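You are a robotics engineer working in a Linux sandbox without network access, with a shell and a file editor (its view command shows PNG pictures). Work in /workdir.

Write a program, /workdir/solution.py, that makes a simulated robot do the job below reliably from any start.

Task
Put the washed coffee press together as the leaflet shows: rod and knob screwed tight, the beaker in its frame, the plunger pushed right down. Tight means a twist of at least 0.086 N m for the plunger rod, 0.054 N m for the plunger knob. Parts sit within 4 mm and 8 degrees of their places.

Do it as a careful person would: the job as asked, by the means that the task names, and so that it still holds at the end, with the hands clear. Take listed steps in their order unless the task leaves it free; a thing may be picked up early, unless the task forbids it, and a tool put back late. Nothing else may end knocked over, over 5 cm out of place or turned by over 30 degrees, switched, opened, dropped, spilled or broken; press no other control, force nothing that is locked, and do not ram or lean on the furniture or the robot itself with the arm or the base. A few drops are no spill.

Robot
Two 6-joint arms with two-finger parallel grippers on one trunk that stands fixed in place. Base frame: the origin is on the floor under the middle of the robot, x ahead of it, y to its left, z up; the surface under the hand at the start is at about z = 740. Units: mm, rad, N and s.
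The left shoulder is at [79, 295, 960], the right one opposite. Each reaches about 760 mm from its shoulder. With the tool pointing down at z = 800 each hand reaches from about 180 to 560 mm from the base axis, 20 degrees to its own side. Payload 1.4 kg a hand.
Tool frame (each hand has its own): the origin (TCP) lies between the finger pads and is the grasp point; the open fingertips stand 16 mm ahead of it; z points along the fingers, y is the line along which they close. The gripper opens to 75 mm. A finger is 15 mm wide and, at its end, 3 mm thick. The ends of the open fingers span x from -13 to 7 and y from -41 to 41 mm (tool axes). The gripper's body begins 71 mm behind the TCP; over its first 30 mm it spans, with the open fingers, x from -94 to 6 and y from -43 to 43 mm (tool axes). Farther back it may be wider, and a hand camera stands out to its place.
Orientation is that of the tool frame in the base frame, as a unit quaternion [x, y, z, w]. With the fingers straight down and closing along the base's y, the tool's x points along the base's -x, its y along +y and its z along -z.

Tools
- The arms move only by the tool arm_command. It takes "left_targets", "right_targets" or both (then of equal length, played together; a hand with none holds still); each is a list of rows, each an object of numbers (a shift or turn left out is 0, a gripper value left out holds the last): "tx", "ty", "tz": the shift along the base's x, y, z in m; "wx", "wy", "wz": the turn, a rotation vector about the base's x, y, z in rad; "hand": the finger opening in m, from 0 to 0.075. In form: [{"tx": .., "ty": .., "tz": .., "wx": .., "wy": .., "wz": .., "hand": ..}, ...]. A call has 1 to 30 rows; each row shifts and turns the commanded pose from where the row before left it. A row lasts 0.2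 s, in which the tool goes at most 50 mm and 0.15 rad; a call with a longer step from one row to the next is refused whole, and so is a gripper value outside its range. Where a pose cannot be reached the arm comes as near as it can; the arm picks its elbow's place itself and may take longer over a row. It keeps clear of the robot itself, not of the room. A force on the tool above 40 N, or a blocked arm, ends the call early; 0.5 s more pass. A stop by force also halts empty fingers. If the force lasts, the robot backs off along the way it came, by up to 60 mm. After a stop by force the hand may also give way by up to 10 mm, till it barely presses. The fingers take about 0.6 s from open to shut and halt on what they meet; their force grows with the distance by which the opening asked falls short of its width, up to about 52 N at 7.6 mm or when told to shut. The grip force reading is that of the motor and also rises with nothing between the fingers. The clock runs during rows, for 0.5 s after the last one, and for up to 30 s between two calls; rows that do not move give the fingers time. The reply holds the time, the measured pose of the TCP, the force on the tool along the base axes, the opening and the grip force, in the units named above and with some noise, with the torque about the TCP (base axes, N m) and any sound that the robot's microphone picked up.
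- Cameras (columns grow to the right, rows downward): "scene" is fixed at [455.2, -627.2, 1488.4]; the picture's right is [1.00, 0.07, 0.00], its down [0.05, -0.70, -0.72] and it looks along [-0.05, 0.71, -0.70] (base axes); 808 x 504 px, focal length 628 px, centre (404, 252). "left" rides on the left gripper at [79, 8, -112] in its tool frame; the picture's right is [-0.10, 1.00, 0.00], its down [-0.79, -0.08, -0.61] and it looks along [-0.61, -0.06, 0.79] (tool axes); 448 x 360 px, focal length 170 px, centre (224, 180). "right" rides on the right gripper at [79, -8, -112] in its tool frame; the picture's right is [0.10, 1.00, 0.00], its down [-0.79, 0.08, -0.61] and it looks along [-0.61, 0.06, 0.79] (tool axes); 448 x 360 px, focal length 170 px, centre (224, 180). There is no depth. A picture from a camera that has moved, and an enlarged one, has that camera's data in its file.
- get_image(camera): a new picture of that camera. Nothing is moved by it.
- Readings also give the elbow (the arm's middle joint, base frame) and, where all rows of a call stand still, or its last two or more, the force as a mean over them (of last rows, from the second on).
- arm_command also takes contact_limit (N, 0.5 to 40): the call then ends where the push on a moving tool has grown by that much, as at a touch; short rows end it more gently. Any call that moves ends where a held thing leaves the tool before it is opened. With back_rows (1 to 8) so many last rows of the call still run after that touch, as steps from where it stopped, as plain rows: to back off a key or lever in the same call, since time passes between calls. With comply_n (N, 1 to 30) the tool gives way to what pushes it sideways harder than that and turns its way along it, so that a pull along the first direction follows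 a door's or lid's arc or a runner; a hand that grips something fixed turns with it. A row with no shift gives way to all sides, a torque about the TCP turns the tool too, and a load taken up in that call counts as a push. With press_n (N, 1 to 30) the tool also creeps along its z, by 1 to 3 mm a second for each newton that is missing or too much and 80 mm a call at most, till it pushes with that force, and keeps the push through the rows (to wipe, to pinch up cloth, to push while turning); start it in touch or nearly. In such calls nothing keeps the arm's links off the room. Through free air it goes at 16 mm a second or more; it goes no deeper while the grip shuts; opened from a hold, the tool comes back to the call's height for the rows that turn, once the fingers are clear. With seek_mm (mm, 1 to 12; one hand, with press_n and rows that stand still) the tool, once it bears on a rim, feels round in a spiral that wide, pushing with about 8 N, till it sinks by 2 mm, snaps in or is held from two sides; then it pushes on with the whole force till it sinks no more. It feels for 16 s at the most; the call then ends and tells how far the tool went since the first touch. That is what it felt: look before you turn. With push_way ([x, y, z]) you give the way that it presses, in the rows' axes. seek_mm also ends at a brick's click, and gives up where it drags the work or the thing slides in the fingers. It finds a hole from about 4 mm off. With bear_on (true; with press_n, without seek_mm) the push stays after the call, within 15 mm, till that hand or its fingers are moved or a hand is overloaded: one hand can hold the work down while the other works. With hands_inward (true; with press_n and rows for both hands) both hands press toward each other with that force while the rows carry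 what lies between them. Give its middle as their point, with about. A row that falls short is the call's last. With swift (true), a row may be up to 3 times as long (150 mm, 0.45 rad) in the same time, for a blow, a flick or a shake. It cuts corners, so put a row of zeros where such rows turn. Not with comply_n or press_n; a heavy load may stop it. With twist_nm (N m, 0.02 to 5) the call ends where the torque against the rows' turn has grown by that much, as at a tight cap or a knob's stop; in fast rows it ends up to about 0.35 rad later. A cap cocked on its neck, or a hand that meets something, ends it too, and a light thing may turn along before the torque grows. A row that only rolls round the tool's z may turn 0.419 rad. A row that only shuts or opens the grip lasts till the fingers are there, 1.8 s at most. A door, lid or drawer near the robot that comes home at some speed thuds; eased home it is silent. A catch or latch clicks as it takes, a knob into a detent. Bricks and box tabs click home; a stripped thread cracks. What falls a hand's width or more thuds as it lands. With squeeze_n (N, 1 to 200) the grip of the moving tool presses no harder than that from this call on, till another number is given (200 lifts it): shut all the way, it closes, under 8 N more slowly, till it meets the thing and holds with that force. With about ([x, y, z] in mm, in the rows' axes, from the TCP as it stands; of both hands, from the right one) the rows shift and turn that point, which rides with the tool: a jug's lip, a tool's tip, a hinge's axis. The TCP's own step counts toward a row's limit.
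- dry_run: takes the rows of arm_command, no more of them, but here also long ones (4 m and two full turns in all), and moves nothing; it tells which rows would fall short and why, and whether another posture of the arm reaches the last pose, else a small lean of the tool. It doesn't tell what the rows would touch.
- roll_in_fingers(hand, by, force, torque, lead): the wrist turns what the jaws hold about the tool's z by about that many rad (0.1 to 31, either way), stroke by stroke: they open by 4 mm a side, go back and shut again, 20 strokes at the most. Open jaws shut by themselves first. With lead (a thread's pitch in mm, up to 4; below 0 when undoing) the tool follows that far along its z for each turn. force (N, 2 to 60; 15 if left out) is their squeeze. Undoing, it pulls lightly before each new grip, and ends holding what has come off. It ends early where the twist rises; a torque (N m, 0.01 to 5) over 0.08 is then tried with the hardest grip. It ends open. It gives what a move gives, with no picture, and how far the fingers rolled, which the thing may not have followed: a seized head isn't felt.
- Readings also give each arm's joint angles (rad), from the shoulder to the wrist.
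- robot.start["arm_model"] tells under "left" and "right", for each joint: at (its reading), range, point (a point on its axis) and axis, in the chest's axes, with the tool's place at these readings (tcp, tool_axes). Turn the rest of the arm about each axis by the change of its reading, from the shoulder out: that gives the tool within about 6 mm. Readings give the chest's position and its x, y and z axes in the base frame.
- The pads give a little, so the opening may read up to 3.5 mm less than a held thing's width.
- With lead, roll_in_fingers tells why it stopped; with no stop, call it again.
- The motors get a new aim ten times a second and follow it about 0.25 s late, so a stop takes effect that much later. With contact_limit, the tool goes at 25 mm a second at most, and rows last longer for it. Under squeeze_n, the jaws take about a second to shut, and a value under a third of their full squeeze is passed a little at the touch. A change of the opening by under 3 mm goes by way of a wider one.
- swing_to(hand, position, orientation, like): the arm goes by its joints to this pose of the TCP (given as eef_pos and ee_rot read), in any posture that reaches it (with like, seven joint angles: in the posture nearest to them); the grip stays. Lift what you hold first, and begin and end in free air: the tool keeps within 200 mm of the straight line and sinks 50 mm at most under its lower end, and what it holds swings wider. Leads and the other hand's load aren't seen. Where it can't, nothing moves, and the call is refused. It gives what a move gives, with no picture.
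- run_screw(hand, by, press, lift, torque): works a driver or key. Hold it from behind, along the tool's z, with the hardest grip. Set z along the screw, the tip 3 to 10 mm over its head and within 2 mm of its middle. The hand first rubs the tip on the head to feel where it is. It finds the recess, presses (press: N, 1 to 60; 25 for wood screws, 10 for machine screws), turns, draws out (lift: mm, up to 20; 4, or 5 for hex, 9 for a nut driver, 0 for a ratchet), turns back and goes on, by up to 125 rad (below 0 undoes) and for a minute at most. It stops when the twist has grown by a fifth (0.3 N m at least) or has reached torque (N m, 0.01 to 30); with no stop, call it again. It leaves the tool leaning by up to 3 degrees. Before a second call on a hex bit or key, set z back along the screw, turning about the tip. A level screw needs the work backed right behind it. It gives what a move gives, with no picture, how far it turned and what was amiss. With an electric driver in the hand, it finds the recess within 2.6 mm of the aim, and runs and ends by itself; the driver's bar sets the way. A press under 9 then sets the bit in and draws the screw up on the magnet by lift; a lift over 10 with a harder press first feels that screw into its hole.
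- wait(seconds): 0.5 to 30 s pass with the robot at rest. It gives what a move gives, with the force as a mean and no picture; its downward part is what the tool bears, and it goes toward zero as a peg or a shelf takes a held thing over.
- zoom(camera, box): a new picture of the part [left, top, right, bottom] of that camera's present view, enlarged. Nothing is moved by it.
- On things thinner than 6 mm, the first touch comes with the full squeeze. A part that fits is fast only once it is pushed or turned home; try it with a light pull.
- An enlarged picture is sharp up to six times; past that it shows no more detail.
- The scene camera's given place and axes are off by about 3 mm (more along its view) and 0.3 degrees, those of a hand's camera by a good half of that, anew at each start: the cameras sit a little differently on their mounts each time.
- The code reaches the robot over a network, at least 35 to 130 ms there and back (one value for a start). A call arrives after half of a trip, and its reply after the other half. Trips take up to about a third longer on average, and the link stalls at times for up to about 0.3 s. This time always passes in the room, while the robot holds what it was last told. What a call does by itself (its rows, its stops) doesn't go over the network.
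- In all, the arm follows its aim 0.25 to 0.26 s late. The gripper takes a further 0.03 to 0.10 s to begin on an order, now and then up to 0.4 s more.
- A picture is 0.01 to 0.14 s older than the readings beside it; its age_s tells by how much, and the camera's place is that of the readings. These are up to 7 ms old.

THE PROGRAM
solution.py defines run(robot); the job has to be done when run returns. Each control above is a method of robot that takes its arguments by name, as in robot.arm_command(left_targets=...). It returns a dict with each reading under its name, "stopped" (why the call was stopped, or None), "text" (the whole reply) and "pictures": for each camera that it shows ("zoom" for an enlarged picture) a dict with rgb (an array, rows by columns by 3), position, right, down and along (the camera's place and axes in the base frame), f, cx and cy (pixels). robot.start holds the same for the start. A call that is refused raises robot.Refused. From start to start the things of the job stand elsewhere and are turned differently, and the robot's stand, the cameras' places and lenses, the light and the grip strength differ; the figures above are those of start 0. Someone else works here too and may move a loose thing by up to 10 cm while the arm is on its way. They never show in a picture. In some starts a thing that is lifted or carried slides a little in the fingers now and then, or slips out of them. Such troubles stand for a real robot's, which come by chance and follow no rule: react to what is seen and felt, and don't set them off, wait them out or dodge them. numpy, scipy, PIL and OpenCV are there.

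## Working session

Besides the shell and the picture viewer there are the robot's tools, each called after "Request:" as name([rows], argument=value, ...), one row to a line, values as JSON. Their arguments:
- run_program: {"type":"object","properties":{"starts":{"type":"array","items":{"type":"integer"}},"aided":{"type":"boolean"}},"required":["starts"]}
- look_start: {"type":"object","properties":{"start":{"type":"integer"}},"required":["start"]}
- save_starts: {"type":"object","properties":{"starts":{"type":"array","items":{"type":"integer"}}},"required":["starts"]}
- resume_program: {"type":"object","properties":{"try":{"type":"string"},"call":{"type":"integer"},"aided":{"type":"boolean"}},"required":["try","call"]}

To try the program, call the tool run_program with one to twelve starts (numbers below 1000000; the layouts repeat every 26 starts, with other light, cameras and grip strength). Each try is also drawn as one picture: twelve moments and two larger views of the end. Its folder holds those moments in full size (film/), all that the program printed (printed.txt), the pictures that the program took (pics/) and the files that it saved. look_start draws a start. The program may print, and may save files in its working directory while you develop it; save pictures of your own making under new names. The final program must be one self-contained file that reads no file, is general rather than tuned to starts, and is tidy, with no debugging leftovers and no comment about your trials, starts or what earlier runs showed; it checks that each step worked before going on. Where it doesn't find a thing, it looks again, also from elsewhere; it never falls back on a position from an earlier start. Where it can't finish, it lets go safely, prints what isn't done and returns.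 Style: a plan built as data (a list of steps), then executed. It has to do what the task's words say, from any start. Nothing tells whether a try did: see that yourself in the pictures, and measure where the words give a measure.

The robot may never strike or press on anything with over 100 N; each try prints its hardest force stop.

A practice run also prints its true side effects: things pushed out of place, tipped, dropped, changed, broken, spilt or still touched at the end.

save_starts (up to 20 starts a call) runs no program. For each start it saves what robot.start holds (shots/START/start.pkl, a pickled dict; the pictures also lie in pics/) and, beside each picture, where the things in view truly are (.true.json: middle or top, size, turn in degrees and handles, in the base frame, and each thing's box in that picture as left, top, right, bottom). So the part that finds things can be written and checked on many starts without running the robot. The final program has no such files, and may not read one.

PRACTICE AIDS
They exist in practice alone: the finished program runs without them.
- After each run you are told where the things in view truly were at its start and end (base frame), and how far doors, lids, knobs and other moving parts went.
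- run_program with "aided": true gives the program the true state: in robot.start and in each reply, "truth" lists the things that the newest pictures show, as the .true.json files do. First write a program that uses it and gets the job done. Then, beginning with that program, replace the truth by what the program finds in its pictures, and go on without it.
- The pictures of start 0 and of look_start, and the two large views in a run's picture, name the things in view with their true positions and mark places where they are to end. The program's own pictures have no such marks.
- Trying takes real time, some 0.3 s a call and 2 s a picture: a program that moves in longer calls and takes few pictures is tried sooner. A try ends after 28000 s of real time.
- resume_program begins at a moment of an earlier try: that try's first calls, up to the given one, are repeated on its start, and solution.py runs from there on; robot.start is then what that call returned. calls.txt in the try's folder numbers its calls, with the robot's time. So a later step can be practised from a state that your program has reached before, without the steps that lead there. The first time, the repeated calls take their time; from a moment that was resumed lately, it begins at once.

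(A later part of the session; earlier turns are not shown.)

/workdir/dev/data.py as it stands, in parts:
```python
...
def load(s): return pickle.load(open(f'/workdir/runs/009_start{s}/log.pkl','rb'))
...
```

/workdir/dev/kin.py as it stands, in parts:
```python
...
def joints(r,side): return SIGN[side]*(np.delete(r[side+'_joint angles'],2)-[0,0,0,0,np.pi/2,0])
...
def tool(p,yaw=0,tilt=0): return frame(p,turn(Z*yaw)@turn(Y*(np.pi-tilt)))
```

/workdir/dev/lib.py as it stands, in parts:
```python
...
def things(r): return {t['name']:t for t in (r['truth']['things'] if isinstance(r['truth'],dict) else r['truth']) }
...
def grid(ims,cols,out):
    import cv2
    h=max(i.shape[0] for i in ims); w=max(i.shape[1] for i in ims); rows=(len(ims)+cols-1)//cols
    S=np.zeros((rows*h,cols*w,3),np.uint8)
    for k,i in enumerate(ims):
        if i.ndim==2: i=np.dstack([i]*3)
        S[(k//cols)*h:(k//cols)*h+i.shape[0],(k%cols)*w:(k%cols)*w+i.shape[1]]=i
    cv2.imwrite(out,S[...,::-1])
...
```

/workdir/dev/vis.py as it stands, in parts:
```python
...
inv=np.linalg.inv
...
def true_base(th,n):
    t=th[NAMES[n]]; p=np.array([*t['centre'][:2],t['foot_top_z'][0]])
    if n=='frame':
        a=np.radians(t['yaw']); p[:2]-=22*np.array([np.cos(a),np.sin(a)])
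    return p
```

View /workdir/tmp/a.png

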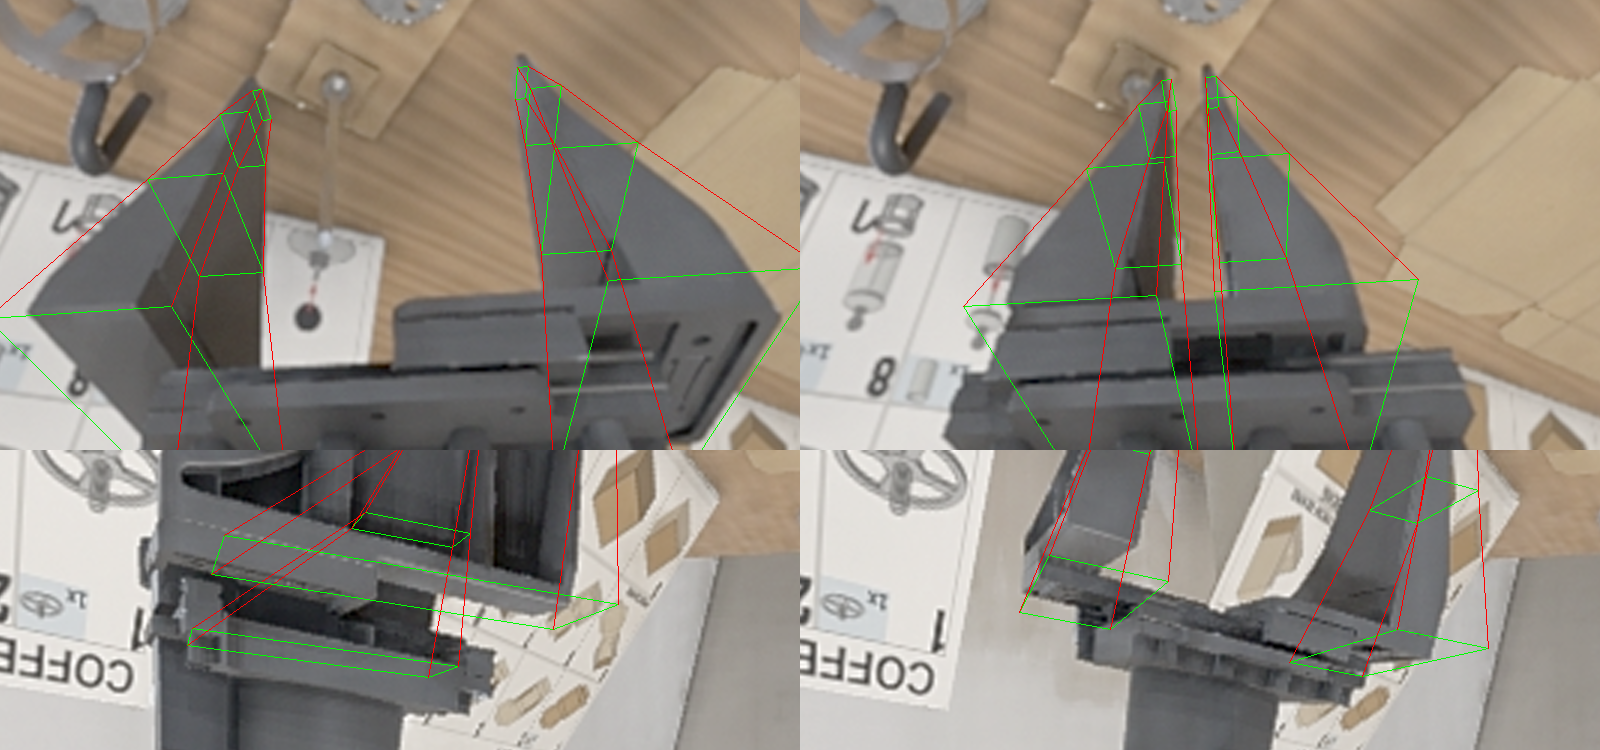

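```bash
mkdir -p /workdir/src; cd /workdir/src; cat > a_geometry.py <<'E'
"""Puts a coffee press together with two soft arms, guided by their hand cameras.

Lengths are in mm, angles in rad, forces in N. PLAN, at the end of the file, lists the steps.
"""
from collections import namedtuple
from dataclasses import dataclass
from itertools import product

import cv2
import numpy as np
from numpy.linalg import inv, norm
from scipy.spatial.transform import Rotation

TABLE = 740.0
X, Y, Z = np.eye(3)


class Trouble(Exception):
    """A step did not work out."""


# ---------------------------------------------------------------- geometry

def turn(vector):
    return cv2.Rodrigues(np.asarray(vector, float))[0]


def rotvec(matrix):
    return Rotation.from_matrix(matrix).as_rotvec()


def frame(position, rotation=np.eye(3)):
    pose = np.eye(4)
    pose[:3, :3], pose[:3, 3] = rotation, position
    return pose


def apply(pose, points):
    return np.asarray(points, float) @ pose[:3, :3].T + pose[:3, 3]


def unit(vector):
    return vector / np.maximum(norm(vector, axis=-1, keepdims=True), 1e-12)


def difference(a, b):
    """Shift and turn that take pose b to pose a."""
    return np.r_[a[:3, 3] - b[:3, 3], rotvec(a[:3, :3] @ b[:3, :3].T)]


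def moved(pose, step):
    return frame(pose[:3, 3] + step[:3], turn(step[3:]) @ pose[:3, :3])


def spun(pose, centre, vector):
    """The pose turned by a rotation vector about a point."""
    return frame(centre, turn(vector)) @ frame(-centre) @ pose


def lean_between(a, b):
    """The rotation vector that takes direction a to direction b."""
    axis = np.cross(a, b)
    return unit(axis) * np.arctan2(norm(axis), a @ b)


def pointing(position, yaw, tilt):
    """Tool pose with the fingers leaning by tilt from straight down, towards the heading yaw."""
    return frame(position, turn(Z * yaw) @ turn(Y * (np.pi - tilt)))


def camera_pose(picture):
    axes = np.array([picture["right"], picture["down"], picture["along"]]).T
    return frame(picture["position"], Rotation.from_matrix(axes).as_matrix())


# ---------------------------------------------------------------- arm kinematics

AXES = np.array([Z, Y, Y, Y, X, Z])
LINKS = np.array([[20, 0, 0], [0, 0, 264], [-60, 0, 245], [0, 0, 73.5], [0, 0, 0], [44, 0, 166.6]])
LOWEST = np.array([-2.2, -1.2, 0.5, -1.45, -1.3, -1.95])
HIGHEST = np.array([2.2, 1.9, 2.9, 1.45, 1.3, 1.95])
MASSES = np.array([1.4, 1.0, 0.45, 0.4, 0.7])


class Posture:
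    """An arm's links at given joint angles."""

    def __init__(self, base, angles):
        self.frames = []
        rotation, point = np.eye(3), base
        for axis, link, angle in zip(AXES, LINKS, angles):
            rotation = rotation @ turn(axis * angle)
            self.frames.append(frame(point, rotation))
            point = point + rotation @ link
        self.frames = np.array(self.frames)
        self.tool = frame(point, rotation)
        self.points = self.frames[:, :3, 3]
        self.axes = np.einsum("nij,nj->ni", self.frames[:, :3, :3], AXES)

    def jacobian(self, point):
        return np.vstack([np.cross(self.axes, point - self.points).T, self.axes.T])

    def weight(self):
        """The torque of the arm's own weight about each joint, in N m."""
        centres = np.vstack([(self.points[1:] + self.points[[2, 3, 4, 5, 5]])[:4] / 2, apply(self.tool, [-38, 0, -100])])
        levers = centres[None] - self.points[:, None]
        torques = np.einsum("jmk,jk->jm", np.cross(levers, -Z), self.axes) * MASSES * 0.00981
        return np.triu(torques, -1).sum(1)


def solve(base, tool):
    """The joint angles that give a tool pose, or None out of reach."""
    wrist = apply(tool, -LINKS[5]) - base
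    swing = np.arctan2(wrist[1], wrist[0])
    axes = turn(-Z * swing) @ tool[:3, :3]
    pitch = np.arctan2(axes[0, 2], axes[2, 2]) % (2 * np.pi)
    out = np.hypot(*wrist[:2]) - LINKS[0, 0] - LINKS[3, 2] * np.sin(pitch)
    up = wrist[2] - LINKS[3, 2] * np.cos(pitch)
    upper, fore = norm(LINKS[1:3], axis=1)
    cosine = (out ** 2 + up ** 2 - upper ** 2 - fore ** 2) / (2 * upper * fore)
    if abs(cosine) > 1:
        return None
    bend = np.arccos(cosine)
    shoulder = np.arctan2(out, up) - np.arctan2(fore * np.sin(bend), upper + fore * cosine)
    elbow = bend - np.arctan2(LINKS[2, 0], LINKS[2, 2])
    return np.array([swing, shoulder, elbow, pitch - shoulder - elbow,
                     -np.arcsin(axes[1, 2]), np.arctan2(axes[1, 0], axes[1, 1])])


E
cat > b_shapes.py <<'E'
# ---------------------------------------------------------------- the parts

@dataclass
class Shape:
    """A round part, with heights from its foot.

    rings (radius, height) and walls (radius, from, to) are its visible edges; solids (inner radius,
    outer radius, from, to) hide what lies behind them; marks (height, inner radius, outer radius,
    look, poor share, good share) tell it from other things; rest is its foot's height over the table.
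    """
    radius: float
    height: float
    rest: float = 0.0
    mass: float = 0.02
    rings: tuple = ()
    walls: tuple = ()
    solids: tuple = ()
    ball: tuple = ()
    holes: tuple = ()
    marks: tuple = ()


SHAPES = {
    "cross plate": Shape(
        29, 18, rings=((29, 2), (29, 0), (24.7, 2), (24.7, 0), (2.8, 18)), walls=((4, 4, 16.5),),
        solids=((24.7, 29, 0, 2), (0, 4, 0, 17)),
        marks=((2, 25.5, 28.3, "grey", .25, .75), (2, 34, 40, "wood", .5, .95), (2, 13, 20, "wood", .25, .6),
               (4, 0, 6, "grey", .3, .8))),
    "mesh disc": Shape(
        30, 1.2, rest=18, mass=0.01, rings=((30, 1.2), (4.25, 1.2)), solids=((4.25, 30, 0, 1.2),),
        marks=((1, 14, 22, "grey", .75, .95), (1, 22, 27, "grey", .6, .95), (1, 35, 41, "wood", .5, .95),
               (1, 6, 20, "lit", .55, .85), (1, 0, 2.5, "wood", -.3, .3))),
    "spring plate": Shape(
        29.5, 4, rest=18, rings=((9, 4), (4.25, 4)), holes=(8, 18, 4.3, 2.5),
        solids=((4.25, 27, 0, 2.5), (4.25, 9, 0, 4)),
        marks=((3, 7, 11, "grey", .5, .9), (3, 24, 27, "grey", .4, .8), (3, 16, 20, "wood", .05, .25),
               (3, 35, 41, "wood", .5, .95))),
    "rod": Shape(
        8, 148, rest=8, mass=0.04, rings=((8, 0), (8, 20), (2.2, 148)),
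        walls=((8, 1, 19), (3, 32, 136), (2.5, 139, 147)), solids=((0, 8, 0, 20), (0, 3, 20, 138), (0, 2.5, 138, 147)),
        marks=((18, 0, 6, "grey", .3, .8), (18, 16, 22, "wood", .4, .8), (60, 0, 1.5, "grey", .1, .7),
               (100, 0, 1.5, "grey", .1, .7), (140, 0, 1.5, "grey", .1, .7))),
    "lid": Shape(
        35.5, 38, mass=0.04, rings=((35.5, 13), (9, 37), (3.5, 38)), walls=((9, 26, 36),),
        solids=((3.5, 9, 20, 37), (3.5, 35.5, 12.5, 13), (3.5, 28, 13, 18), (3.5, 18, 18, 23)),
        marks=((17, 15, 30, "grey", .45, .8), (13, 41, 47, "wood", .45, .9), (33, 0, 7, "dark", .4, .85),
               (17, 18, 30, "lit", .5, .9))),
    "knob": Shape(
        13.3, 25, mass=0.01, ball=(13.3, 12), solids=((0, 11, 5, 19), (0, 7, 1, 23)),
        marks=((12, 0, 10, "dark", .5, .9), (12, 0, 10, "grey", .3, .7), (12, 20, 27, "wood", .6, .95),
               (12, 20, 27, "lit", .6, .95))),
    "frame": Shape(
        36.5, 80, rings=((36.5, 80), (36, 64)), solids=((35, 36, 64, 80),),
        marks=((6, 0, 30, "grey", .2, .6), (80, 36.5, 36.5, "rim", .1, .6), (5, 36, 36, "rim", .05, .5))),
    "beaker": Shape(
        33, 118, mass=0.1, rings=((33, 118), (31.5, 118)), walls=((33, 5, 112),),
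        marks=((118, 32.3, 32.3, "rim", .1, .7),)),
}


def hidden_by_solids(solids, points, eye, margin):
    """Which points have one of the solids, grown by margin, between them and the eye."""
    if not len(solids):
        return np.zeros(len(points), bool)
    inner, outer, low, high = np.array(solids, float).T[:, :, None]
    ray = eye - points
    rise = np.where(abs(ray[:, 2]) < 1e-6, 1e-6, ray[:, 2])
    ends = np.array([(low - margin - points[:, 2]) / rise, (high + margin - points[:, 2]) / rise])
    first, last = np.clip(ends.min(0), 0, 1), np.clip(ends.max(0), 0, 1)
    nearest = np.clip(-(points * ray)[:, :2].sum(1) / np.maximum((ray[:, :2] ** 2).sum(1), 1e-9), first, last)
    radii = norm(points[:, :2] + np.array([first, last, nearest])[..., None] * ray[:, :2], axis=-1)
    return ((last > first) & (radii[2] < outer + margin) & (radii[:2].max(0) > inner - margin)).any(0)


def hidden_by_hand(opening, points, eye):
    """Which points, in the tool's frame, lie behind the fingers or the gripper's body."""
    half = opening / 2
    blocks = [[(0, 0, 1, 18), (0, 0, -1, 70), (1, 0, 0, 8), (-1, 0, 1.1, 25), (0, -side, 0, 1 - half),
               (0, side, .36, half + 10.5)] for side in (1, -1)]
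    blocks.append([(0, 0, 1, -56), (0, 0, -1, 200), (1, 0, 0, 6), (-1, 0, 0, 96), (0, 1, 0, 48), (0, -1, 0, 48)])
    blocks = np.array(blocks)
    room = blocks[..., 3:] - blocks[..., :3] @ points.T
    rate = blocks[..., :3] @ (eye - points).T
    limit = room / np.where(abs(rate) < 1e-9, 1e-9, rate)
    first, last = np.where(rate < 0, limit, 0).max(1), np.where(rate >= 0, limit, 1).min(1)
    return (np.minimum(last, 1) > np.maximum(first, 0)).any(0)


E
cat > c_vision.py <<'E'
# ---------------------------------------------------------------- reading pictures

Fit = namedtuple("Fit", "pose covariance quality points weights")


def warmth(rgb):
    """Red over blue: high on wood, low on steel, and the same in shadow."""
    smooth = cv2.GaussianBlur(rgb.astype(np.float32), (0, 0), 0.8) + 8
    return np.log(smooth[..., 0] / smooth[..., 2])


def wood_tone(rgb):
    """Warmth and brightness of the table's wood in a camera's picture."""
    values = warmth(rgb)
    wood = (values > 0.3) & (values < 0.9)
    if wood.mean() < 0.01:
        return 0.55, 120.0
    tone = np.percentile(values[wood], 70)
    return tone, np.median(rgb.mean(2)[wood & (abs(values - tone) < 0.06)])


class View:
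    """A picture, and the pose from which it is believed to be taken."""

    def __init__(self, picture, pose, tone):
        wood, light = tone
        self.pose, self.focal = pose, picture["f"]
        self.centre = np.array([picture["cx"], picture["cy"]]) - 0.5
        self.rgb = picture["rgb"]
        smooth = cv2.GaussianBlur(self.rgb.astype(np.float32), (0, 0), 0.6)
        bright, cool = smooth.mean(2) / light, wood - warmth(self.rgb)
        self.grey = np.clip((cool - 0.08) / 0.3, 0, 1)
        self.dark = np.clip((0.62 - bright) / 0.2, 0, 1)
        self.colour = np.dstack([bright, 2 * (smooth[..., 0] - np.exp(wood - 0.5) * smooth[..., 2]) / light])
        self.rough = np.dstack([0.3 * np.minimum(bright, 1.2), np.clip(cool / 0.5, 0, 1)])
        self.inside = np.ones(bright.shape)

    @property
    def eye(self):
        return self.pose[:3, 3]

    def project(self, points):
        local = (np.asarray(points, float) - self.eye) @ self.pose[:3, :3]
        return self.centre + self.focal * local[..., :2] / np.maximum(local[..., 2:], 1)

    @staticmethod
    def sample(image, pixels):
        pixels = pixels.astype(np.float32)
        return cv2.remap(image.astype(np.float32), pixels[..., 0], pixels[..., 1], cv2.INTER_LINEAR)

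    def likeness(self, shape, foot, xs, ys):
        """How well an upright shape's marks match, for each place on a grid."""
        step, result = xs[1] - xs[0], 1.0
        for height, inner, outer, look, poor, good in shape.marks:
            pixels = self.project(np.stack(np.broadcast_arrays(xs[None], ys[:, None], foot + height), -1))
            inside = self.sample(self.inside, pixels)
            span = np.arange(-int(outer / step) - 2, int(outer / step) + 3) * step
            radius, angle = np.hypot(span, span[:, None]), np.arctan2(span[:, None], span)
            ring = np.clip(1 + np.minimum(radius - inner, outer - radius) / step, 0, 1)

            def mean(image, weight=1.0):
                kernel = (ring * weight / ring.sum()).astype(np.float32)
                return cv2.filter2D(image, -1, kernel, borderType=cv2.BORDER_CONSTANT)

            if look == "rim":
                colour = self.sample(self.colour, pixels)
                dx, dy = cv2.Sobel(colour, -1, 1, 0) / 8, cv2.Sobel(colour, -1, 0, 1) / 8
                xx, yy, xy = (cv2.GaussianBlur(p.sum(2), (0, 0), 0.8) for p in (dx * dx, dy * dy, dx * dy))
                scale = cv2.erode(inside, np.ones((5, 5))) / (xx + yy + 0.035 ** 2)
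                share = mean((xx - yy) * scale, np.cos(2 * angle)) + mean(2 * xy * scale, np.sin(2 * angle))
            else:
                mask = self.sample(self.grey if look in ("grey", "wood") else self.dark, pixels)
                share = mean((1 - mask if look in ("wood", "lit") else mask) * inside)
            share = (share / np.maximum(mean(inside), 0.75) - poor) / (good - poor)
            result = result * np.clip(np.minimum(share, 0.9 + 0.1 * share), 0, None)
        return result ** (1 / len(shape.marks))

    def candidates(self, shape, foot, low, high, count):
        """The best places, with their likeness, for an upright shape within a rectangle."""
        step, pad = 1.5, 34
        xs, ys = (np.arange(a - pad * step, b + pad * step, step) for a, b in zip(low, high))
        score = cv2.GaussianBlur(self.likeness(shape, foot, xs, ys).astype(np.float32), (0, 0), 0.7)
        score, xs, ys = score[pad:-pad, pad:-pad], xs[pad:-pad], ys[pad:-pad]
        for _ in range(count):
            row, column = np.unravel_index(score.argmax(), score.shape)
            if score[row, column] < 0.45:
                return
            yield float(score[row, column]), np.array([xs[column], ys[row], foot])
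            score[np.hypot(xs - xs[column], ys[:, None] - ys[row]) < 20] = 0

    def outline(self, stack, pose):
        """Points and directions, in its own frame, along the edges that a stack of shapes turns to the eye."""
        eye, points, tangents, solids = apply(inv(pose), self.eye), [], [], []

        def circle(centre, radius, u=X, v=Y):
            angle = np.linspace(0, 2 * np.pi, int(14 + 2.4 * radius), endpoint=False)[:, None]
            points.append(centre + radius * (np.cos(angle) * u + np.sin(angle) * v))
            tangents.append(np.cos(angle) * v - np.sin(angle) * u)

        for shape, foot in stack:
            solids += [(a, b, foot + low, foot + high) for a, b, low, high in shape.solids]
            for radius, height in shape.rings:
                circle(Z * (foot + height), radius)
            for (radius, low, high), side in product(shape.walls, (1, -1)):
                angle = np.arctan2(eye[1], eye[0]) + side * np.arccos(min(1, radius / np.hypot(*eye[:2])))
                heights = foot + np.linspace(low, high, int(4 + (high - low) / 2.5))[:, None]
                points.append([radius * np.cos(angle), radius * np.sin(angle), 0] + heights * Z)
                tangents.append(0 * heights + Z)
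            if shape.ball:
                radius, centre = shape.ball[0], Z * (foot + shape.ball[1])
                ray = eye - centre
                sine, across = radius / norm(ray), unit(np.cross(ray, [0.01, 0, 1]))
                for u in (across, np.cross(unit(ray), across)):
                    circle(centre + ray * sine ** 2, radius * np.sqrt(1 - sine ** 2), u, np.cross(unit(ray), u))
            if shape.holes:
                count, pitch, radius, height = shape.holes
                angles = np.linspace(0, 2 * np.pi, 96, endpoint=False)
                track = np.c_[pitch * np.cos(angles), pitch * np.sin(angles), 0 * angles + foot + height]
                waves = np.exp(1j * count * angles) @ self.sample(self.colour, self.project(apply(pose, track))[None])[0]
                for angle in (np.angle(waves[1]) + 2 * np.pi * np.arange(count)) / count:
                    circle(np.array([pitch * np.cos(angle), pitch * np.sin(angle), foot + height]), radius)
        points, tangents = np.vstack(points), np.vstack(tangents)
        free = ~hidden_by_solids(solids, points, eye, -0.1)
        return points[free], tangents[free]

    def edges(self, points, tangents, reach, image):
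        """For each outline point: its normal in the picture, the distance to the nearest edge, and a weight."""
        pixels = self.project(points)
        along = unit(self.project(points + 0.1 * tangents) - pixels)
        normal = along[:, ::-1] * [1, -1]
        step = max(0.5, reach / 4)
        offsets = np.arange(-12, 13) * step
        line = pixels[:, None] + offsets[:, None] * normal[:, None]
        profile = sum(self.sample(image, line + k * along[:, None]) for k in (-1.2, 0, 1.2)) / 3
        slope = norm(profile[:, 2:] - profile[:, :-2], axis=2)
        usual = max(0.04, 0.4 * np.percentile(slope.max(1), 70))
        before, here, after = slope[:, :-2], slope[:, 1:-1], slope[:, 2:]
        distance = offsets[2:-2] + step / 2 * (before - after) / np.minimum(before - 2 * here + after, -1e-9)
        peak = (here > before) & (here >= after)
        weight = peak * here ** 2 / (here ** 2 + usual ** 2) * np.exp(-0.5 * np.minimum(abs(distance) / reach, 9) ** 2)
        best = np.arange(len(points)), weight.argmax(1)
        return normal, np.where(peak[best], distance[best], 0), weight[best]

    def fit(self, stack, start, spread, reach, hidden):
        """Moves a stack's pose, within the covariance spread, till its outline lies on the picture's edges.

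        Edges are sought reach mm from the outline at first; hidden tells which points other things cover.
        """
        pose, prior = start, inv(spread)
        for index, span in enumerate(np.r_[reach, np.geomspace(reach, 0.2, int(4 + 2.5 * np.log(reach / 0.2))), 0.2]):
            if index % 3 == 0:
                local, directions = self.outline(stack, pose)
                total, pixels = len(local), self.project(apply(pose, local))
                seen = ((pixels > 4) & (pixels < np.array(self.inside.shape[::-1]) - 5)).all(1)
                seen &= ~hidden(apply(pose, local), self.eye)
                local, directions = local[seen], directions[seen]
                if len(local) < max(12, 0.15 * total):
                    return None
            points = apply(pose, local)
            ahead = (points - self.eye) @ self.pose[:3, :3]
            width = max(0.7, span * self.focal / max(np.median(ahead[:, 2]), 1))
            normal, error, weight = self.edges(points, directions @ pose[:3, :3].T, width,
                                               self.rough if span > 1.5 else self.colour)
            gradient = np.c_[normal, -(normal * ahead[:, :2]).sum(1) / ahead[:, 2]] * self.focal / ahead[:, 2:]
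            gradient = gradient @ self.pose[:3, :3].T
            jacobian = np.c_[gradient, np.cross(points - pose[:3, 3], gradient)] / width
            information = jacobian.T @ (jacobian * weight[:, None])
            pull = jacobian.T @ (weight * error / width)
            last, pose = pose, moved(pose, np.linalg.solve(information + prior, pull - prior @ difference(pose, start)))
        covariance = inv(information / 4 + np.diag(1 / np.square([40, 40, 40, .5, .5, .5])))
        quality = weight.sum() / max(len(weight), 0.35 * total)
        return Fit(moved(last, covariance @ pull / 4), covariance, quality, points, weight), pose


E
```

```text
(no output)
```

```bash
cd /workdir/src; sed -i 's/quality, points, weight), pose/quality, points, weight)/' c_vision.py; cat > d_belief.py <<'E'
# ---------------------------------------------------------------- what the robot believes

class Belief:
    """One Kalman filter over the errors of both arms and the poses of all things."""

    def __init__(self):
        self.mean, self.covariance = np.zeros(0), np.zeros((0, 0))

    def add(self, deviation, mean=0.0):
        index = slice(len(self.mean), len(self.mean) + len(deviation))
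        self.mean = np.pad(self.mean, (0, len(deviation)))
        self.covariance = np.pad(self.covariance, (0, len(deviation)))
        self.reset(index, mean, deviation)
        return index

    def reset(self, index, mean, deviation):
        self.mean[index] = mean
        self.covariance[index] = self.covariance[:, index] = 0
        self.loosen(index, deviation)

    def loosen(self, index, deviation):
        self.covariance[index, index] += np.diag(np.square(deviation))

    def fade(self, index, keep, deviation):
        self.mean[index] *= keep
        self.covariance[index] *= keep
        self.covariance[:, index] *= keep
        self.loosen(index, np.sqrt(1 - keep ** 2) * np.asarray(deviation))

    def surprise(self, model, noise):
        """How many deviations a measurement lies from what is expected."""
        residual, jacobian = model()
        return np.sqrt(residual @ np.linalg.solve(jacobian @ self.covariance @ jacobian.T + noise, residual))

    def update(self, model, noise):
        """Takes in a measurement; model gives its residual and Jacobian at the present mean."""
        prior = self.mean
        for _ in range(3):
            residual, jacobian = model()
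            gain = np.linalg.solve(jacobian @ self.covariance @ jacobian.T + noise, jacobian @ self.covariance).T
            self.mean = prior + gain @ (residual + jacobian @ (self.mean - prior))
        rest = np.eye(len(prior)) - gain @ jacobian
        self.covariance = rest @ self.covariance @ rest.T + gain @ noise @ gain.T


def spread(across, up, lean):
    """Deviations of a pose."""
    return np.array([across, across, up, lean, lean, lean])


class Thing:
    """A part, or a stack of parts on one axis, that stands in the room or rides in a hand."""

    def __init__(self, belief, name):
        self.belief, self.name, self.shape = belief, name, SHAPES[name]
        self.parts = {name: 0.0}
        self.index, self.axes = belief.add(np.ones(6)), np.eye(3)
        self.holder, self.known = None, False
        self.handle = None

    @property
    def stack(self):
        return [(SHAPES[name], foot) for name, foot in self.parts.items()]

    @property
    def local(self):
        """The pose in the frame of the hand that holds it, else in the room."""
        state = self.belief.mean[self.index]
        return frame(state[:3], turn(state[3:]) @ self.axes)

    @property
    def pose(self):
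        return self.holder.tool @ self.local if self.holder else self.local

    @property
    def foot(self):
        return self.pose[:3, 3]

    @property
    def axis(self):
        return self.pose[:3, 2]

    @property
    def height(self):
        return max(foot + shape.height for shape, foot in self.stack)

    def point(self, height):
        return self.foot + self.axis * height

    def put(self, local, deviation, holder=None):
        self.axes, self.holder, self.known = local[:3, :3], holder, True
        self.belief.reset(self.index, np.r_[local[:3, 3], 0, 0, 0], deviation)

    def jacobian(self):
        result = self.holder.jacobian(self.foot) if self.holder else np.zeros((6, len(self.belief.mean)))
        result[:, self.index] = np.kron(np.eye(2), self.holder.tool[:3, :3] if self.holder else np.eye(3))
        return result

    def columns(self):
        """Upright cylinders (x, y, radius, top) that enclose it."""
        result = [(*self.foot[:2], shape.radius, self.foot[2] + foot + shape.height) for shape, foot in self.stack]
        if self.name == "frame":
            ends = [(0, 84)] if self.handle is None else [(self.handle * out, 11) for out in (46, 60, 74)]
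            result += [(*(self.foot + offset)[:2], radius, self.foot[2] + 108) for offset, radius in ends]
        return result

    def balls(self):
        """Balls (x, y, z, radius), in its own frame, that roughly cover it."""
        result = []
        for shape, foot in self.stack:
            rim = [] if shape.radius < 15 else np.arange(8) * np.pi / 4
            for height in np.linspace(0, shape.height, int(1.5 + shape.height / 25)):
                result.append((0, 0, foot + height, min(shape.radius, 8)))
                result += [(shape.radius * np.cos(a) * .85, shape.radius * np.sin(a) * .85, foot + height, 6) for a in rim]
        return np.array(result)


E
cat > e_arm.py <<'E'
# ---------------------------------------------------------------- moving an arm

OPEN = 75.0
STIFFNESS = np.array([80, 80, 80, 10, 10, 10])
PLAY = np.array([2.5, 2, 2, 2.5, 2.5, 4]) / 1000
LINK_BALLS = ((1, 0, 0, 100, 45), (1, 0, 0, 180, 45), (1, 0, 0, 264, 55), (2, -60, 0, 60, 45), (2, -60, 0, 130, 36),
              (2, -60, 0, 190, 36), (2, -60, 0, 245, 38), (3, -65, 0, 73, 44), (4, 0, 0, 0, 38))
HAND_BALLS = ((-44, 0, -125, 35), (-15, 24, -86, 27), (-15, -24, -86, 27), (-72, 24, -86, 27), (-72, -24, -86, 27),
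              (30, 0, -135, 14), (58, 0, -132, 14), (84, 0, -124, 25))
FINGER_BALLS = ((0, 2, 11, 6), (-4, 4, 0, 10), (-10, 7, -17, 15), (-13, 11, -38, 18), (-38, 11, -36, 18),
                (-14, 13, -56, 18), (-45, 13, -56, 18), (-74, 13, -56, 18))


class Arm:
    """One arm: where its tool truly is, and how to move it in spite of soft, sticking joints."""

    def __init__(self, robot, side, belief):
        self.robot, self.side, self.belief = robot, side, belief
        self.outward = 1 if side == "left" else -1
        self.base = np.array(robot.start["chest position"]) + [60, 300 * self.outward, 0.2]
        self.home = solve(self.base, pointing([290, 300 * self.outward, 1030], 0, 0.35))
        self.offset = belief.add(np.full(6, 0.03))
        self.gain = belief.add(np.full(6, 0.02))
        self.sag = belief.add([1e-5, 0.003, 0.003, 0.01, 0.01, 1e-5])
        self.play = belief.add(PLAY)
        self.mount = belief.add(spread(1.8, 1.8, 0.003))
        self.drag = np.array([[8, 17, 15, 19, 19, 16], [-7, -17, -23, -20, -18, -16]]) / 1000
        self.kick = np.array([[14, 27, 22, 21, 20, 20], [14, 32, 28, 21, 20, 20]]) / 1000
        self.held, self.angles = None, None
        self.take(robot.start)
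        self.aim = self.angles
        picture = robot.start["pictures"][side]
        self.lens = inv(Posture(self.base, self.angles).tool) @ camera_pose(picture)
        self.focal, self.size = picture["f"], np.array(picture["rgb"].shape[1::-1])
        self.tone = wood_tone(picture["rgb"])

    def take(self, reply):
        """Takes the readings of a reply; the tool's position refines the rounded joint angles."""
        angles = np.delete(reply[self.side + "_joint angles"], 2) - [0, 0, 0, 0, np.pi / 2, 0]
        angles = angles * np.where([1, 0, 0, 0, 1, 1], -self.outward, 1)
        posture = Posture(self.base, angles)
        jacobian = posture.jacobian(posture.tool[:3, 3])[:3]
        miss = reply[self.side + "_eef_pos"] - posture.tool[:3, 3]
        self.note(angles + np.linalg.solve(jacobian.T @ jacobian + 300 ** 2 * np.eye(6), jacobian.T @ miss))
        self.opening = reply[self.side + "_opening"]

    def note(self, angles):
        if self.angles is not None:
            travel = abs(angles - self.angles).max()
            self.belief.fade(self.play, np.exp(-travel / 0.1 - 0.05 * min(1, travel / 0.005)), PLAY)
        self.angles, self.torque = angles, Posture(self.base, angles).weight()

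    # ---- the true pose

    def terms(self, angles, torque):
        """The errors of the joint readings: each is a block of the belief times a factor."""
        return (self.offset, 1), (self.play, 1), (self.gain, angles - [0, .4, 1.6, .8, 0, 0]), (self.sag, torque)

    def error(self, angles, torque):
        return sum(self.belief.mean[index] * factor for index, factor in self.terms(angles, torque))

    @property
    def true_angles(self):
        return self.angles + self.error(self.angles, self.torque)

    @property
    def posture(self):
        return Posture(self.base, self.true_angles)

    @property
    def tool(self):
        return self.posture.tool

    @property
    def eye(self):
        return self.tool @ moved(self.lens, self.belief.mean[self.mount])

    def jacobian(self, point, of_camera=False):
        """How a point on the hand, or one fixed to its camera, moves with the belief."""
        result, posture = np.zeros((6, len(self.belief.mean))), self.posture
        for index, factor in self.terms(self.angles, self.torque):
            result[:, index] = posture.jacobian(point) * factor
        if of_camera:
            axes = posture.tool[:3, :3]
            result[:, self.mount] = np.block([[axes, np.cross(axes.T, point - self.eye[:3, 3]).T], [0 * axes, axes]])
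        return result

    def reading_for(self, true_angles):
        angles = true_angles - self.error(self.angles, self.torque)
        for _ in range(2):
            angles = true_angles - self.error(angles, Posture(self.base, angles).weight())
        return angles

    def solve(self, tool, margin=0.0):
        """True joint angles for a tool pose, or None where the joints cannot give it."""
        angles = solve(self.base, tool)
        if angles is None:
            return None
        reading = angles - self.belief.mean[self.offset]
        return angles if np.all((reading > LOWEST + margin) & (reading < HIGHEST - margin)) else None

    def balls(self, true_angles, opening):
        """Balls (x, y, z, radius) that cover the links and the hand, and others that cover the fingers."""
        posture = Posture(self.base, true_angles)
        links = [(*apply(posture.frames[link], centre), radius) for link, *centre, radius in LINK_BALLS]
        hand, fingers = np.array(HAND_BALLS, float), np.array(FINGER_BALLS) + [0, opening / 2, 0, 0]
        fingers = np.vstack([fingers, fingers * [1, -1, 1, 1]])
        for balls in (hand, fingers):
            balls[:, :3] = apply(posture.tool, balls[:, :3])
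        return np.vstack([links, hand]), fingers, posture.tool

    # ---- commands

    def send(self, aims, opening=None, **options):
        """Leads the motors through joint aims, a row or more for each."""
        rows, last = [], Posture(self.base, self.aim).tool
        for aim in aims:
            whole = difference(Posture(self.base, aim).tool, last)
            count = int(max(norm(whole[:3]) / 45, norm(whole[3:]) / 0.14)) + 1
            for between in np.linspace(self.aim, aim, count + 1)[1:]:
                pose = Posture(self.base, between).tool
                step = difference(pose, last) / [1000, 1000, 1000, 1, 1, 1]
                rows.append(dict(zip(("tx", "ty", "tz", "wx", "wy", "wz"), step.tolist())))
                last = pose
            self.aim = aim
        if opening is not None:
            rows[0]["hand"] = float(opening) / 1000
        for first in range(0, len(rows), 30):
            reply = self.robot.arm_command(**{self.side + "_targets": rows[first:first + 30]}, **options)
            self.take(reply)
            if reply["stopped"]:
                self.aim = self.angles
                raise Trouble(f"the {self.side} arm was {reply['stopped']}")

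    def bearing(self, angles, push=0.0):
        """How far the aims must lie from the joints to bear the load and to push down with a force."""
        posture = Posture(self.base, angles)
        weight = 9.81 * sum(shape.mass for shape, _ in self.held.stack) if self.held else 0
        return posture.jacobian(posture.tool[:3, 3])[2] * (weight - push) / 1000 / STIFFNESS

    def rest(self, push=0.0):
        """Aims that leave the joints where they are."""
        return self.angles + self.drag.mean(0) + self.bearing(self.angles, push)

    def follow(self, path, push=0.0, learn=True):
        """Goes through true joint angles; each aim leads its joint by the friction that it has shown."""
        aims, last, lead = [], self.angles, self.drag.mean(0)
        run = np.zeros(6)
        for angles in map(self.reading_for, path):
            step, last = angles - last, angles
            run = np.where(run * step < 0, 0, run) + step
            lead = np.where(step > 2e-4, self.drag[0], np.where(step < -2e-4, self.drag[1], lead))
            aims.append(angles + lead + self.bearing(angles, push))
        self.send(aims + [aims[-1]] * 2 + [last + self.drag.mean(0) + self.bearing(last, push)])
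        if learn:
            miss = np.clip(last - self.angles, -0.02, 0.02) * (abs(run) > 0.015)
            self.drag += miss * (0.15 + 0.3 * np.array([run > 0, run < 0]))

    def line(self, start, goal, pace=12.0):
        """True joint angles along the straight line between two tool poses, or None out of reach."""
        step = difference(goal, start)
        count = int(max(norm(step[:3]) / pace, norm(step[3:]) / 0.1)) + 2
        path = [self.solve(moved(start, step * share), -0.06) for share in np.linspace(0, 1, count + 1)[1:]]
        return None if any(angles is None for angles in path) else path

    def glide(self, goal, pace=12.0, **options):
        path = self.line(self.tool, goal, pace)
        if path is None:
            raise Trouble(f"the {self.side} arm cannot reach its goal")
        self.follow(path, **options)

    def anchor(self):
        """Gives the aims anew as a pose, since rows only ever shift them."""
        self.aim = self.rest()
        pose = Posture(self.base, self.aim).tool
        self.take(self.robot.swing_to(hand=self.side, position=pose[:3, 3].tolist(),
                                      orientation=Rotation.from_matrix(pose[:3, :3]).as_quat().tolist()))

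    def nudge(self, step):
        """Turns joints by a few mrad with one short pulse, and learns how hard they stick."""
        before, way = self.angles, np.sign(step) * (abs(step) > 3e-4)
        index = (way < 0).astype(int), np.arange(6)
        size = np.minimum(abs(step), 0.012)
        self.send([self.rest() + way * (self.kick[index] + size / 0.35), self.rest()])
        short = size - (self.angles - before) * way
        self.kick[index] += abs(way) * np.clip(1.5 * short, -0.005, 0.004)

    def trim(self, point, goal, free, tolerance):
        """Brings a point of the hand onto the line through goal along free, chiefly with the wrist."""
        local, across = apply(inv(self.tool), point), np.eye(3) - np.outer(free, free) / (free @ free)
        for _ in range(6):
            point = apply(self.tool, local)
            miss = across @ (goal - point)
            if norm(miss) < tolerance:
                return
            ease = np.array([0, 0, .08, 1, 1, 0])
            jacobian = across @ self.posture.jacobian(point)[:3] * ease
            self.nudge(ease * np.linalg.solve(jacobian.T @ jacobian + np.eye(6), jacobian.T @ miss))

    def reach(self, goal, tolerance=1.5):
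        """Glides to a tool pose and works off what the joints fell short."""
        for _ in range(4):
            self.glide(goal)
            miss = goal[:3, 3] - self.tool[:3, 3]
            if abs(miss @ goal[:3, 2]) < tolerance and norm(miss) < 5:
                break
        self.trim(self.tool[:3, 3], goal[:3, 3], goal[:3, 2], tolerance / 2)

    def grip(self, opening, force=None, push=0.0):
        """Sets the fingers and waits for them."""
        self.send([self.rest(push)] * 6, opening, **({"squeeze_n": force} if force else {}))


E
```

```text
(no output)
```

```bash
cd /workdir/src; cat > f_scene.py <<'E'
# ---------------------------------------------------------------- keeping track of the things

GOOD_FIT = 0.42
TILES = ([20, 0, 244, 180], [204, 0, 428, 180])
REGION = np.array([[200, -480], [740, 480]])


class Scene:
    """Both arms, the things on the table, and the ways of looking at them."""

    def __init__(self, robot):
        self.robot, self.belief = robot, Belief()
        self.arms = [Arm(robot, side, self.belief) for side in ("left", "right")]
        self.things = {name: Thing(self.belief, name) for name in SHAPES}
        self.board = []

    def other(self, arm):
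        return self.arms[arm is self.arms[0]]

    def standing(self, but=()):
        return [thing for thing in self.things.values() if thing.known and not thing.holder and thing not in but]

    def snap(self, arm, box):
        picture = self.robot.zoom(camera=arm.side, box=[float(edge) for edge in box])["pictures"]["zoom"]
        angles = solve(arm.base, camera_pose(picture) @ inv(arm.lens))
        if angles is not None:
            arm.note(angles)
        return View(picture, arm.eye, arm.tone)

    def cover(self, thing):
        """A function that tells which points the hands or the other things hide from an eye."""
        hands = [(arm.opening, inv(arm.tool)) for arm in self.arms]
        others = [([(a, b, foot + low, foot + high) for shape, foot in other.stack for a, b, low, high in shape.solids],
                   inv(other.pose)) for other in self.things.values() if other.known and other is not thing]

        def hidden(points, eye):
            return np.any([hidden_by_hand(opening, apply(back, points), apply(back, eye)) for opening, back in hands]
                          + [hidden_by_solids(solids, apply(back, points), apply(back, eye), 0.4) for solids, back in others], 0)
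        return hidden

    def doubt(self, arm, thing):
        """The covariance of a thing's pose against an arm's camera, and its deviation across the view."""
        jacobian = thing.jacobian() - arm.jacobian(thing.foot, of_camera=True)
        covariance = jacobian @ self.belief.covariance @ jacobian.T
        middle = thing.point(thing.height / 2)
        ray = unit(middle - arm.eye[:3, 3])
        across = (np.eye(3) - np.outer(ray, ray)) @ np.c_[np.eye(3), np.cross(np.eye(3), middle - thing.foot).T]
        return covariance, np.sqrt(np.linalg.eigvalsh(across @ covariance @ across.T).max())

    def accept(self, arm, eye, thing, fit, limit=4.5):
        """Takes a fit, made from the camera pose eye, into the belief unless it is too far from what is expected."""
        middle = np.average(fit.points, axis=0, weights=fit.weights)
        ray = middle - eye[:3, 3]
        flaws = np.c_[0.008 * np.r_[ray, 0, 0, 0], np.eye(6, 3) * (0.08 + 0.0004 * norm(ray)),
                      0.01 * np.r_[np.cross(np.eye(3), fit.pose[:3, 3] - middle).T, np.eye(3)]]
        into = np.kron(np.eye(2), eye[:3, :3].T)
        noise, seen = into @ (fit.covariance + flaws @ flaws.T) @ into.T, inv(eye) @ fit.pose

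        def model():
            jacobian = thing.jacobian() - arm.jacobian(thing.foot, of_camera=True)
            return difference(seen, inv(arm.eye) @ thing.pose), np.kron(np.eye(2), arm.eye[:3, :3].T) @ jacobian

        if self.belief.surprise(model, noise) > limit:
            return False
        self.belief.update(model, noise)
        return True

    def track(self, arm, view, thing):
        """Measures a thing near the pose in which it is expected; tells whether it is there."""
        view.pose = arm.eye
        covariance, across = self.doubt(arm, thing)
        covariance = 4 * covariance + np.diag(spread(0.5, 0.5, 0.005) ** 2)
        hidden, fits = self.cover(thing), []
        for reach in np.clip(2.5 * across, 0.8, 4) * np.array([1, 0.5, 1.8]):
            fits.append(view.fit(thing.stack, thing.pose, covariance, reach, hidden))
            if fits[-1] is None or fits[-1].quality > 0.6:
                break
        fit = max(filter(None, fits), key=lambda fit: fit.quality, default=None)
        return fit is not None and fit.quality > GOOD_FIT and self.accept(arm, view.pose, thing, fit)

    def spot(self, arm, view, things, roam=np.inf):
        """Searches a view for standing things, the known ones within roam of their places; gives those found."""
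        view.pose, finds, found = arm.eye, [], []
        for thing in things:
            low, high = REGION
            if thing.known:
                low, high = np.maximum(low, thing.foot[:2] - roam), np.minimum(high, thing.foot[:2] + roam)
            foot = thing.foot[2] if thing.known else TABLE + thing.shape.rest
            hidden = self.cover(thing)
            for likeness, place in view.candidates(thing.shape, foot, low, high, 3):
                ray = place + Z * thing.height / 2 - view.eye
                fits = [view.fit(thing.stack, frame(place + ray * depth), np.diag(spread(20, 20, 0.03) ** 2), 3.5, hidden)
                        for depth in (0, -0.06, 0.06)]
                fit = max(filter(None, fits), key=lambda fit: fit.quality, default=None)
                if fit and fit.quality > GOOD_FIT and likeness * fit.quality > 0.33:
                    finds.append((likeness * fit.quality, thing, place, fit))
        for _, thing, place, fit in sorted(finds, key=lambda find: -find[0]):
            taken = [other for other in self.standing([thing]) if other in found or other not in things]
            place = apply(arm.eye @ inv(view.pose), fit.pose[:3, 3])
            if thing in found or any(norm((other.foot - place)[:2]) < 0.8 * (other.shape.radius + thing.shape.radius)
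                                     for other in taken):
                continue
            if not (thing.known and self.accept(arm, view.pose, thing, fit)):
                foot, before = thing.foot[2] if thing.known else TABLE + thing.shape.rest, (thing.known, thing.pose)
                thing.put(frame([*place[:2], foot]), spread(60, 0.2, 0.003))
                if not self.accept(arm, view.pose, thing, fit):
                    thing.put(before[1], spread(5, 0.2, 0.003))
                    thing.known = before[0]
                    continue
            found.append(thing)
        return found

E
cat > /workdir/dev/build.sh <<'E'
cd /workdir/src && cat [a-z]_*.py > /workdir/dev/press.py
E
sh /workdir/dev/build.sh; cd /workdir/dev; cat > t_spot.py <<'E'
import pickle,sys,time
import press; from press import *
from vis import true_base
from lib import things,grid
np.set_printoptions(precision=1,suppress=True,linewidth=200)
SHORT={'cross plate':'cross','mesh disc':'mesh','spring plate':'spring'}
class R: pass
for s in map(int,sys.argv[1:]):
    st,log,shots=pickle.load(open(f'/workdir/runs/009_start{s}/log.pkl','rb')); th=things(st)
    r=R(); r.start=st; S=Scene(r)
    for arm in S.arms:
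        for x in [x for x in shots if x['side']==arm.side][:2]:
            arm.note(solve(arm.base,camera_pose(x['pic'])@inv(arm.lens))); v=View(x['pic'],arm.eye,arm.tone); t0=time.time()
            f=S.spot(arm,v,list(S.things.values()),70)
            print(s,arm.side,'%.1fs'%(time.time()-t0),[(t.name,*(t.foot-true_base(th,SHORT.get(t.name,t.name)))[:2].round().astype(int).tolist()) for t in f])
print({k:v for k,v in x['pic'].items() if k!='rgb'})
E
python3 t_spot.py 0 2 3
```

```text
0 left 6.5s [('mesh disc', -2, 6), ('cross plate', 0, 9), ('frame', -8, 10), ('spring plate', -3, 7), ('knob', 0, 11), ('lid', 2, 10)]
0 left 2.8s [('frame', -9, 5), ('spring plate', -4, 4)]
0 right 2.6s [('knob', -8, 6), ('lid', -7, 5), ('cross plate', -6, 6)]
0 right 2.9s [('mesh disc', -7, 3), ('cross plate', -6, 3), ('frame', -13, -1), ('spring plate', -7, 3), ('knob', -7, 3)]
2 left 6.0s [('mesh disc', -5, -24), ('knob', -4, -28), ('spring plate', -4, -26), ('cross plate', -4, -27)]
2 left 2.5s []
2 right 4.2s [('cross plate', 3, -14), ('beaker', 6, -17), ('frame', -3, -13), ('knob', 3, -14)]
2 right 2.3s [('mesh disc', -3, -9), ('spring plate', -3, -8), ('knob', -2, -9)]
3 left 6.4s [('knob', -5, 6), ('cross plate', 1, 6), ('frame', -3, 4), ('lid', -2, 7)]
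3 left 4.1s [('mesh disc', 8, 0), ('frame', -3, -2), ('spring plate', 9, -2)]
3 right 1.8s [('knob', 0, 0)]
3 right 2.8s [('mesh disc', 12, 0), ('cross plate', 11, -1), ('frame', 6, -5), ('spring plate', 13, 0)]
{'position': array([ 198.2, -123.3, 1085.5]), 'right': array([-0.3,  1. , -0. ]), 'down': array([0.4, 0.2, 0.9]), 'along': array([ 0.9,  0.2, -0.5]), 'f': 339.3, 'cx': 40.0, 'cy': 360.0, 'age_s': 0.107}
```

```bash
cd /workdir/dev; cat > t_calib.py <<'E'
import pickle,sys,time
import press; from press import *
from vis import true_base
from lib import things,grid
np.set_printoptions(precision=1,suppress=True,linewidth=200)
SHORT={'cross plate':'cross','mesh disc':'mesh','spring plate':'spring'}
class R: pass
out={}
for s in [0,2,3,7,8,9]:
    st,log,shots=pickle.load(open(f'/workdir/runs/009_start{s}/log.pkl','rb')); th=things(st)
    r=R(); r.start=st; S=Scene(r); views=[]
    T={n:true_base(th,SHORT.get(n,n)) for n in S.things}
    use=[S.things[n] for n in ('cross plate','mesh disc','spring plate','lid','knob')]
    for t in use: t.put(frame([*T[t.name][:2],TABLE+t.shape.rest]),spread(.3,.1,.003))
    for arm in S.arms:
        X_=[x for x in shots if x['side']==arm.side]; n=0
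        for i,x in enumerate(X_):
            arm.note(solve(arm.base,camera_pose(x['pic'])@inv(arm.lens))); v=View(x['pic'],arm.eye,arm.tone); ok=[]
            for t in use:
                u=v.project(t.foot)
                if not(-20<u[0]<470 and -20<u[1]<380): continue
                if S.doubt(arm,t)[1]>3:
                    for lk,pl in v.candidates(t.shape,t.foot[2],t.foot[:2]-50,t.foot[:2]+50,1):
                        v.pose=arm.eye; fs=[v.fit(t.stack,frame(pl+(pl-v.eye)*d),np.diag(spread(20,20,.03)**2),3.5,S.cover(t)) for d in (0,-.06,.06)]
                        f=max(filter(None,fs),key=lambda f:f.quality,default=None)
                        if f and f.quality*lk>.4 and S.accept(arm,v.pose,t,f): ok.append(t.name)
                        v.pose=arm.eye
                elif S.track(arm,v,t): ok.append(t.name)
            n+=len(ok); views.append(dict(side=arm.side,pic=x['pic'],eye=arm.eye,tone=arm.tone,ok=ok,hand=(arm.opening,arm.tool)))
        m=S.belief.mean; print(s,arm.side[0],n,'off',(m[arm.offset]*1e3).round(),'gain',(m[arm.gain]*1e3).round(),'sag',(m[arm.sag]*1e3)[1:5],'mt',m[arm.mount][:3])
    out[s]=(T,th,views)
pickle.dump(out,open('../tmp/calib.pkl','wb')); print(x['pic']['position'].tolist(),x['pic']['right'].tolist())
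E
time python3 t_calib.py
```

```text
0 l 33 off [ -1.  16. -27.  23.   4.  57.] gain [-16.  -7.   6.  -3.  -9.   2.] sag [ 1.2  0.1  6.4 -0.4] mt [-0.8 -1.7 -1.8]
0 r 36 off [ -8.  25. -30.  41.  -6. -37.] gain [-21. -22.   2.   6. -11.   5.] sag [ 0.5  1.3 13.2 -0.1] mt [-0.9  1.3 -1.3]
2 l 17 off [  6.  40. -27.  67. -25.  24.] gain [-35. -21.  -1.   4.  -1.  13.] sag [-0.  -0.2 17.1 -0. ] mt [-1.9 -2.2 -0.6]
2 r 32 off [-12. -13.   7.   0. -11.  47.] gain [ -4.   5.  -6.  -5. -10.   0.] sag [-0.1  1.  11.1  0.4] mt [-1.1  0.4 -0.2]
3 l 28 off [-23.  -8.  -5.   6. -48.   3.] gain [-18.   1.   0.  -6. -13.   2.] sag [0.3 0.7 7.1 0.4] mt [ 0.8 -0.6 -1.6]
3 r 26 off [ 13. -27.  15. -19.  23.  29.] gain [  1.  11.  -3.  -9. -12.  -0.] sag [0.4 0.3 1.8 1.4] mt [ 1.3 -0.1  0.7]
7 l 32 off [ -1.   6. -10.   8.   1.  33.] gain [-15.  -4.   2.   1.  -6.   2.] sag [0.4 0.7 7.3 1. ] mt [-1.4 -1.6 -1. ]
7 r 32 off [ 24.  -0. -11.   2.  46. -27.] gain [-13.  -4.   4.  -4.  -9.  -0.] sag [0.9 0.5 1.4 0.5] mt [ 0.3  1.7 -0.8]
8 l 45 off [-15.  26. -46.  50. -46.  -7.] gain [-29. -19.  10.   9. -10.   6.] sag [ 1.6  0.3 16.6  0.1] mt [-0.4 -1.5 -2.5]
8 r 40 off [-12.  -5. -13.   8. -27. -40.] gain [-6. -0. -1. -4. -5. -0.] sag [0.9 1.  8.5 0.4] mt [ 0.2  0.4 -1.3]
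9 l 35 off [-23.  27. -38.  34. -51.  30.] gain [-29. -16.  13.   8.  -6.   4.] sag [ 1.6 -0.3  7.1  0.7] mt [-0.8 -1.2 -0.3]
9 r 36 off [ -3. -24.  19. -26. -13.  22.] gain [  3.  13.  -4. -10.  -9.  -1.] sag [0.1 0.7 1.6 1.5] mt [-0.8 -0.8  0.7]
[391.8, -136.0, 1035.4] [-0.425, 0.9052, 0.0016]
real	0m54.504s
user	1m26.636s
sys	0m0.738s
```

```bash
cd /workdir/dev; cat > t_crop.py <<'E'
import pickle,sys
import press; from press import *
from lib import grid
out=pickle.load(open('../tmp/calib.pkl','rb')); ims=[]; name=sys.argv[1]; N=int(sys.argv[2]); S=300
sh=SHAPES[name]; C=[]
for s,(T,th,views) in out.items():
    for w in views:
        if len(w['ok'])<2: continue
        v=View(w['pic'],w['eye'],w['tone']); p=np.array([*T[name][:2],TABLE+sh.rest]); L,_=v.outline([(sh,0)],frame(p)); u=v.project(L+p)
        if (u>0).all() and (u<[448,360]).all() and not hidden_by_hand(w['hand'][0],apply(inv(w['hand'][1]),L+p),apply(inv(w['hand'][1]),v.eye)).any(): C.append((s,v,p,u))
print(len(C))
for i in np.linspace(0,len(C)-1,N).astype(int):
    s,v,p,u=C[i]; c=(u.min(0)+u.max(0))/2; h=(u.max(0)-u.min(0)).max()/2*1.25; k=S/2/h
    im=cv2.warpAffine(v.rgb,np.array([[k,0,S/2-k*c[0]],[0,k,S/2-k*c[1]]]),(S,S),flags=cv2.INTER_CUBIC)
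    for q in u[::3]: cv2.circle(im,tuple(((q-c)*k+S/2).round().astype(int).tolist()),1,(0,255,0),-1)
    ims.append(im[::-1,::-1].copy())
grid(ims,5,sys.argv[3])
E
python3 t_crop.py frame 5 ../tmp/a.png; python3 t_crop.py beaker 5 ../tmp/b.png; python3 t_crop.py rod 5 ../tmp/c.png; python3 -c "
import cv2,numpy as np
cv2.imwrite('../tmp/a.png',np.vstack([cv2.imread(f'../tmp/{k}.png') for k in 'abc']))"
```

```text
32
7
19
```

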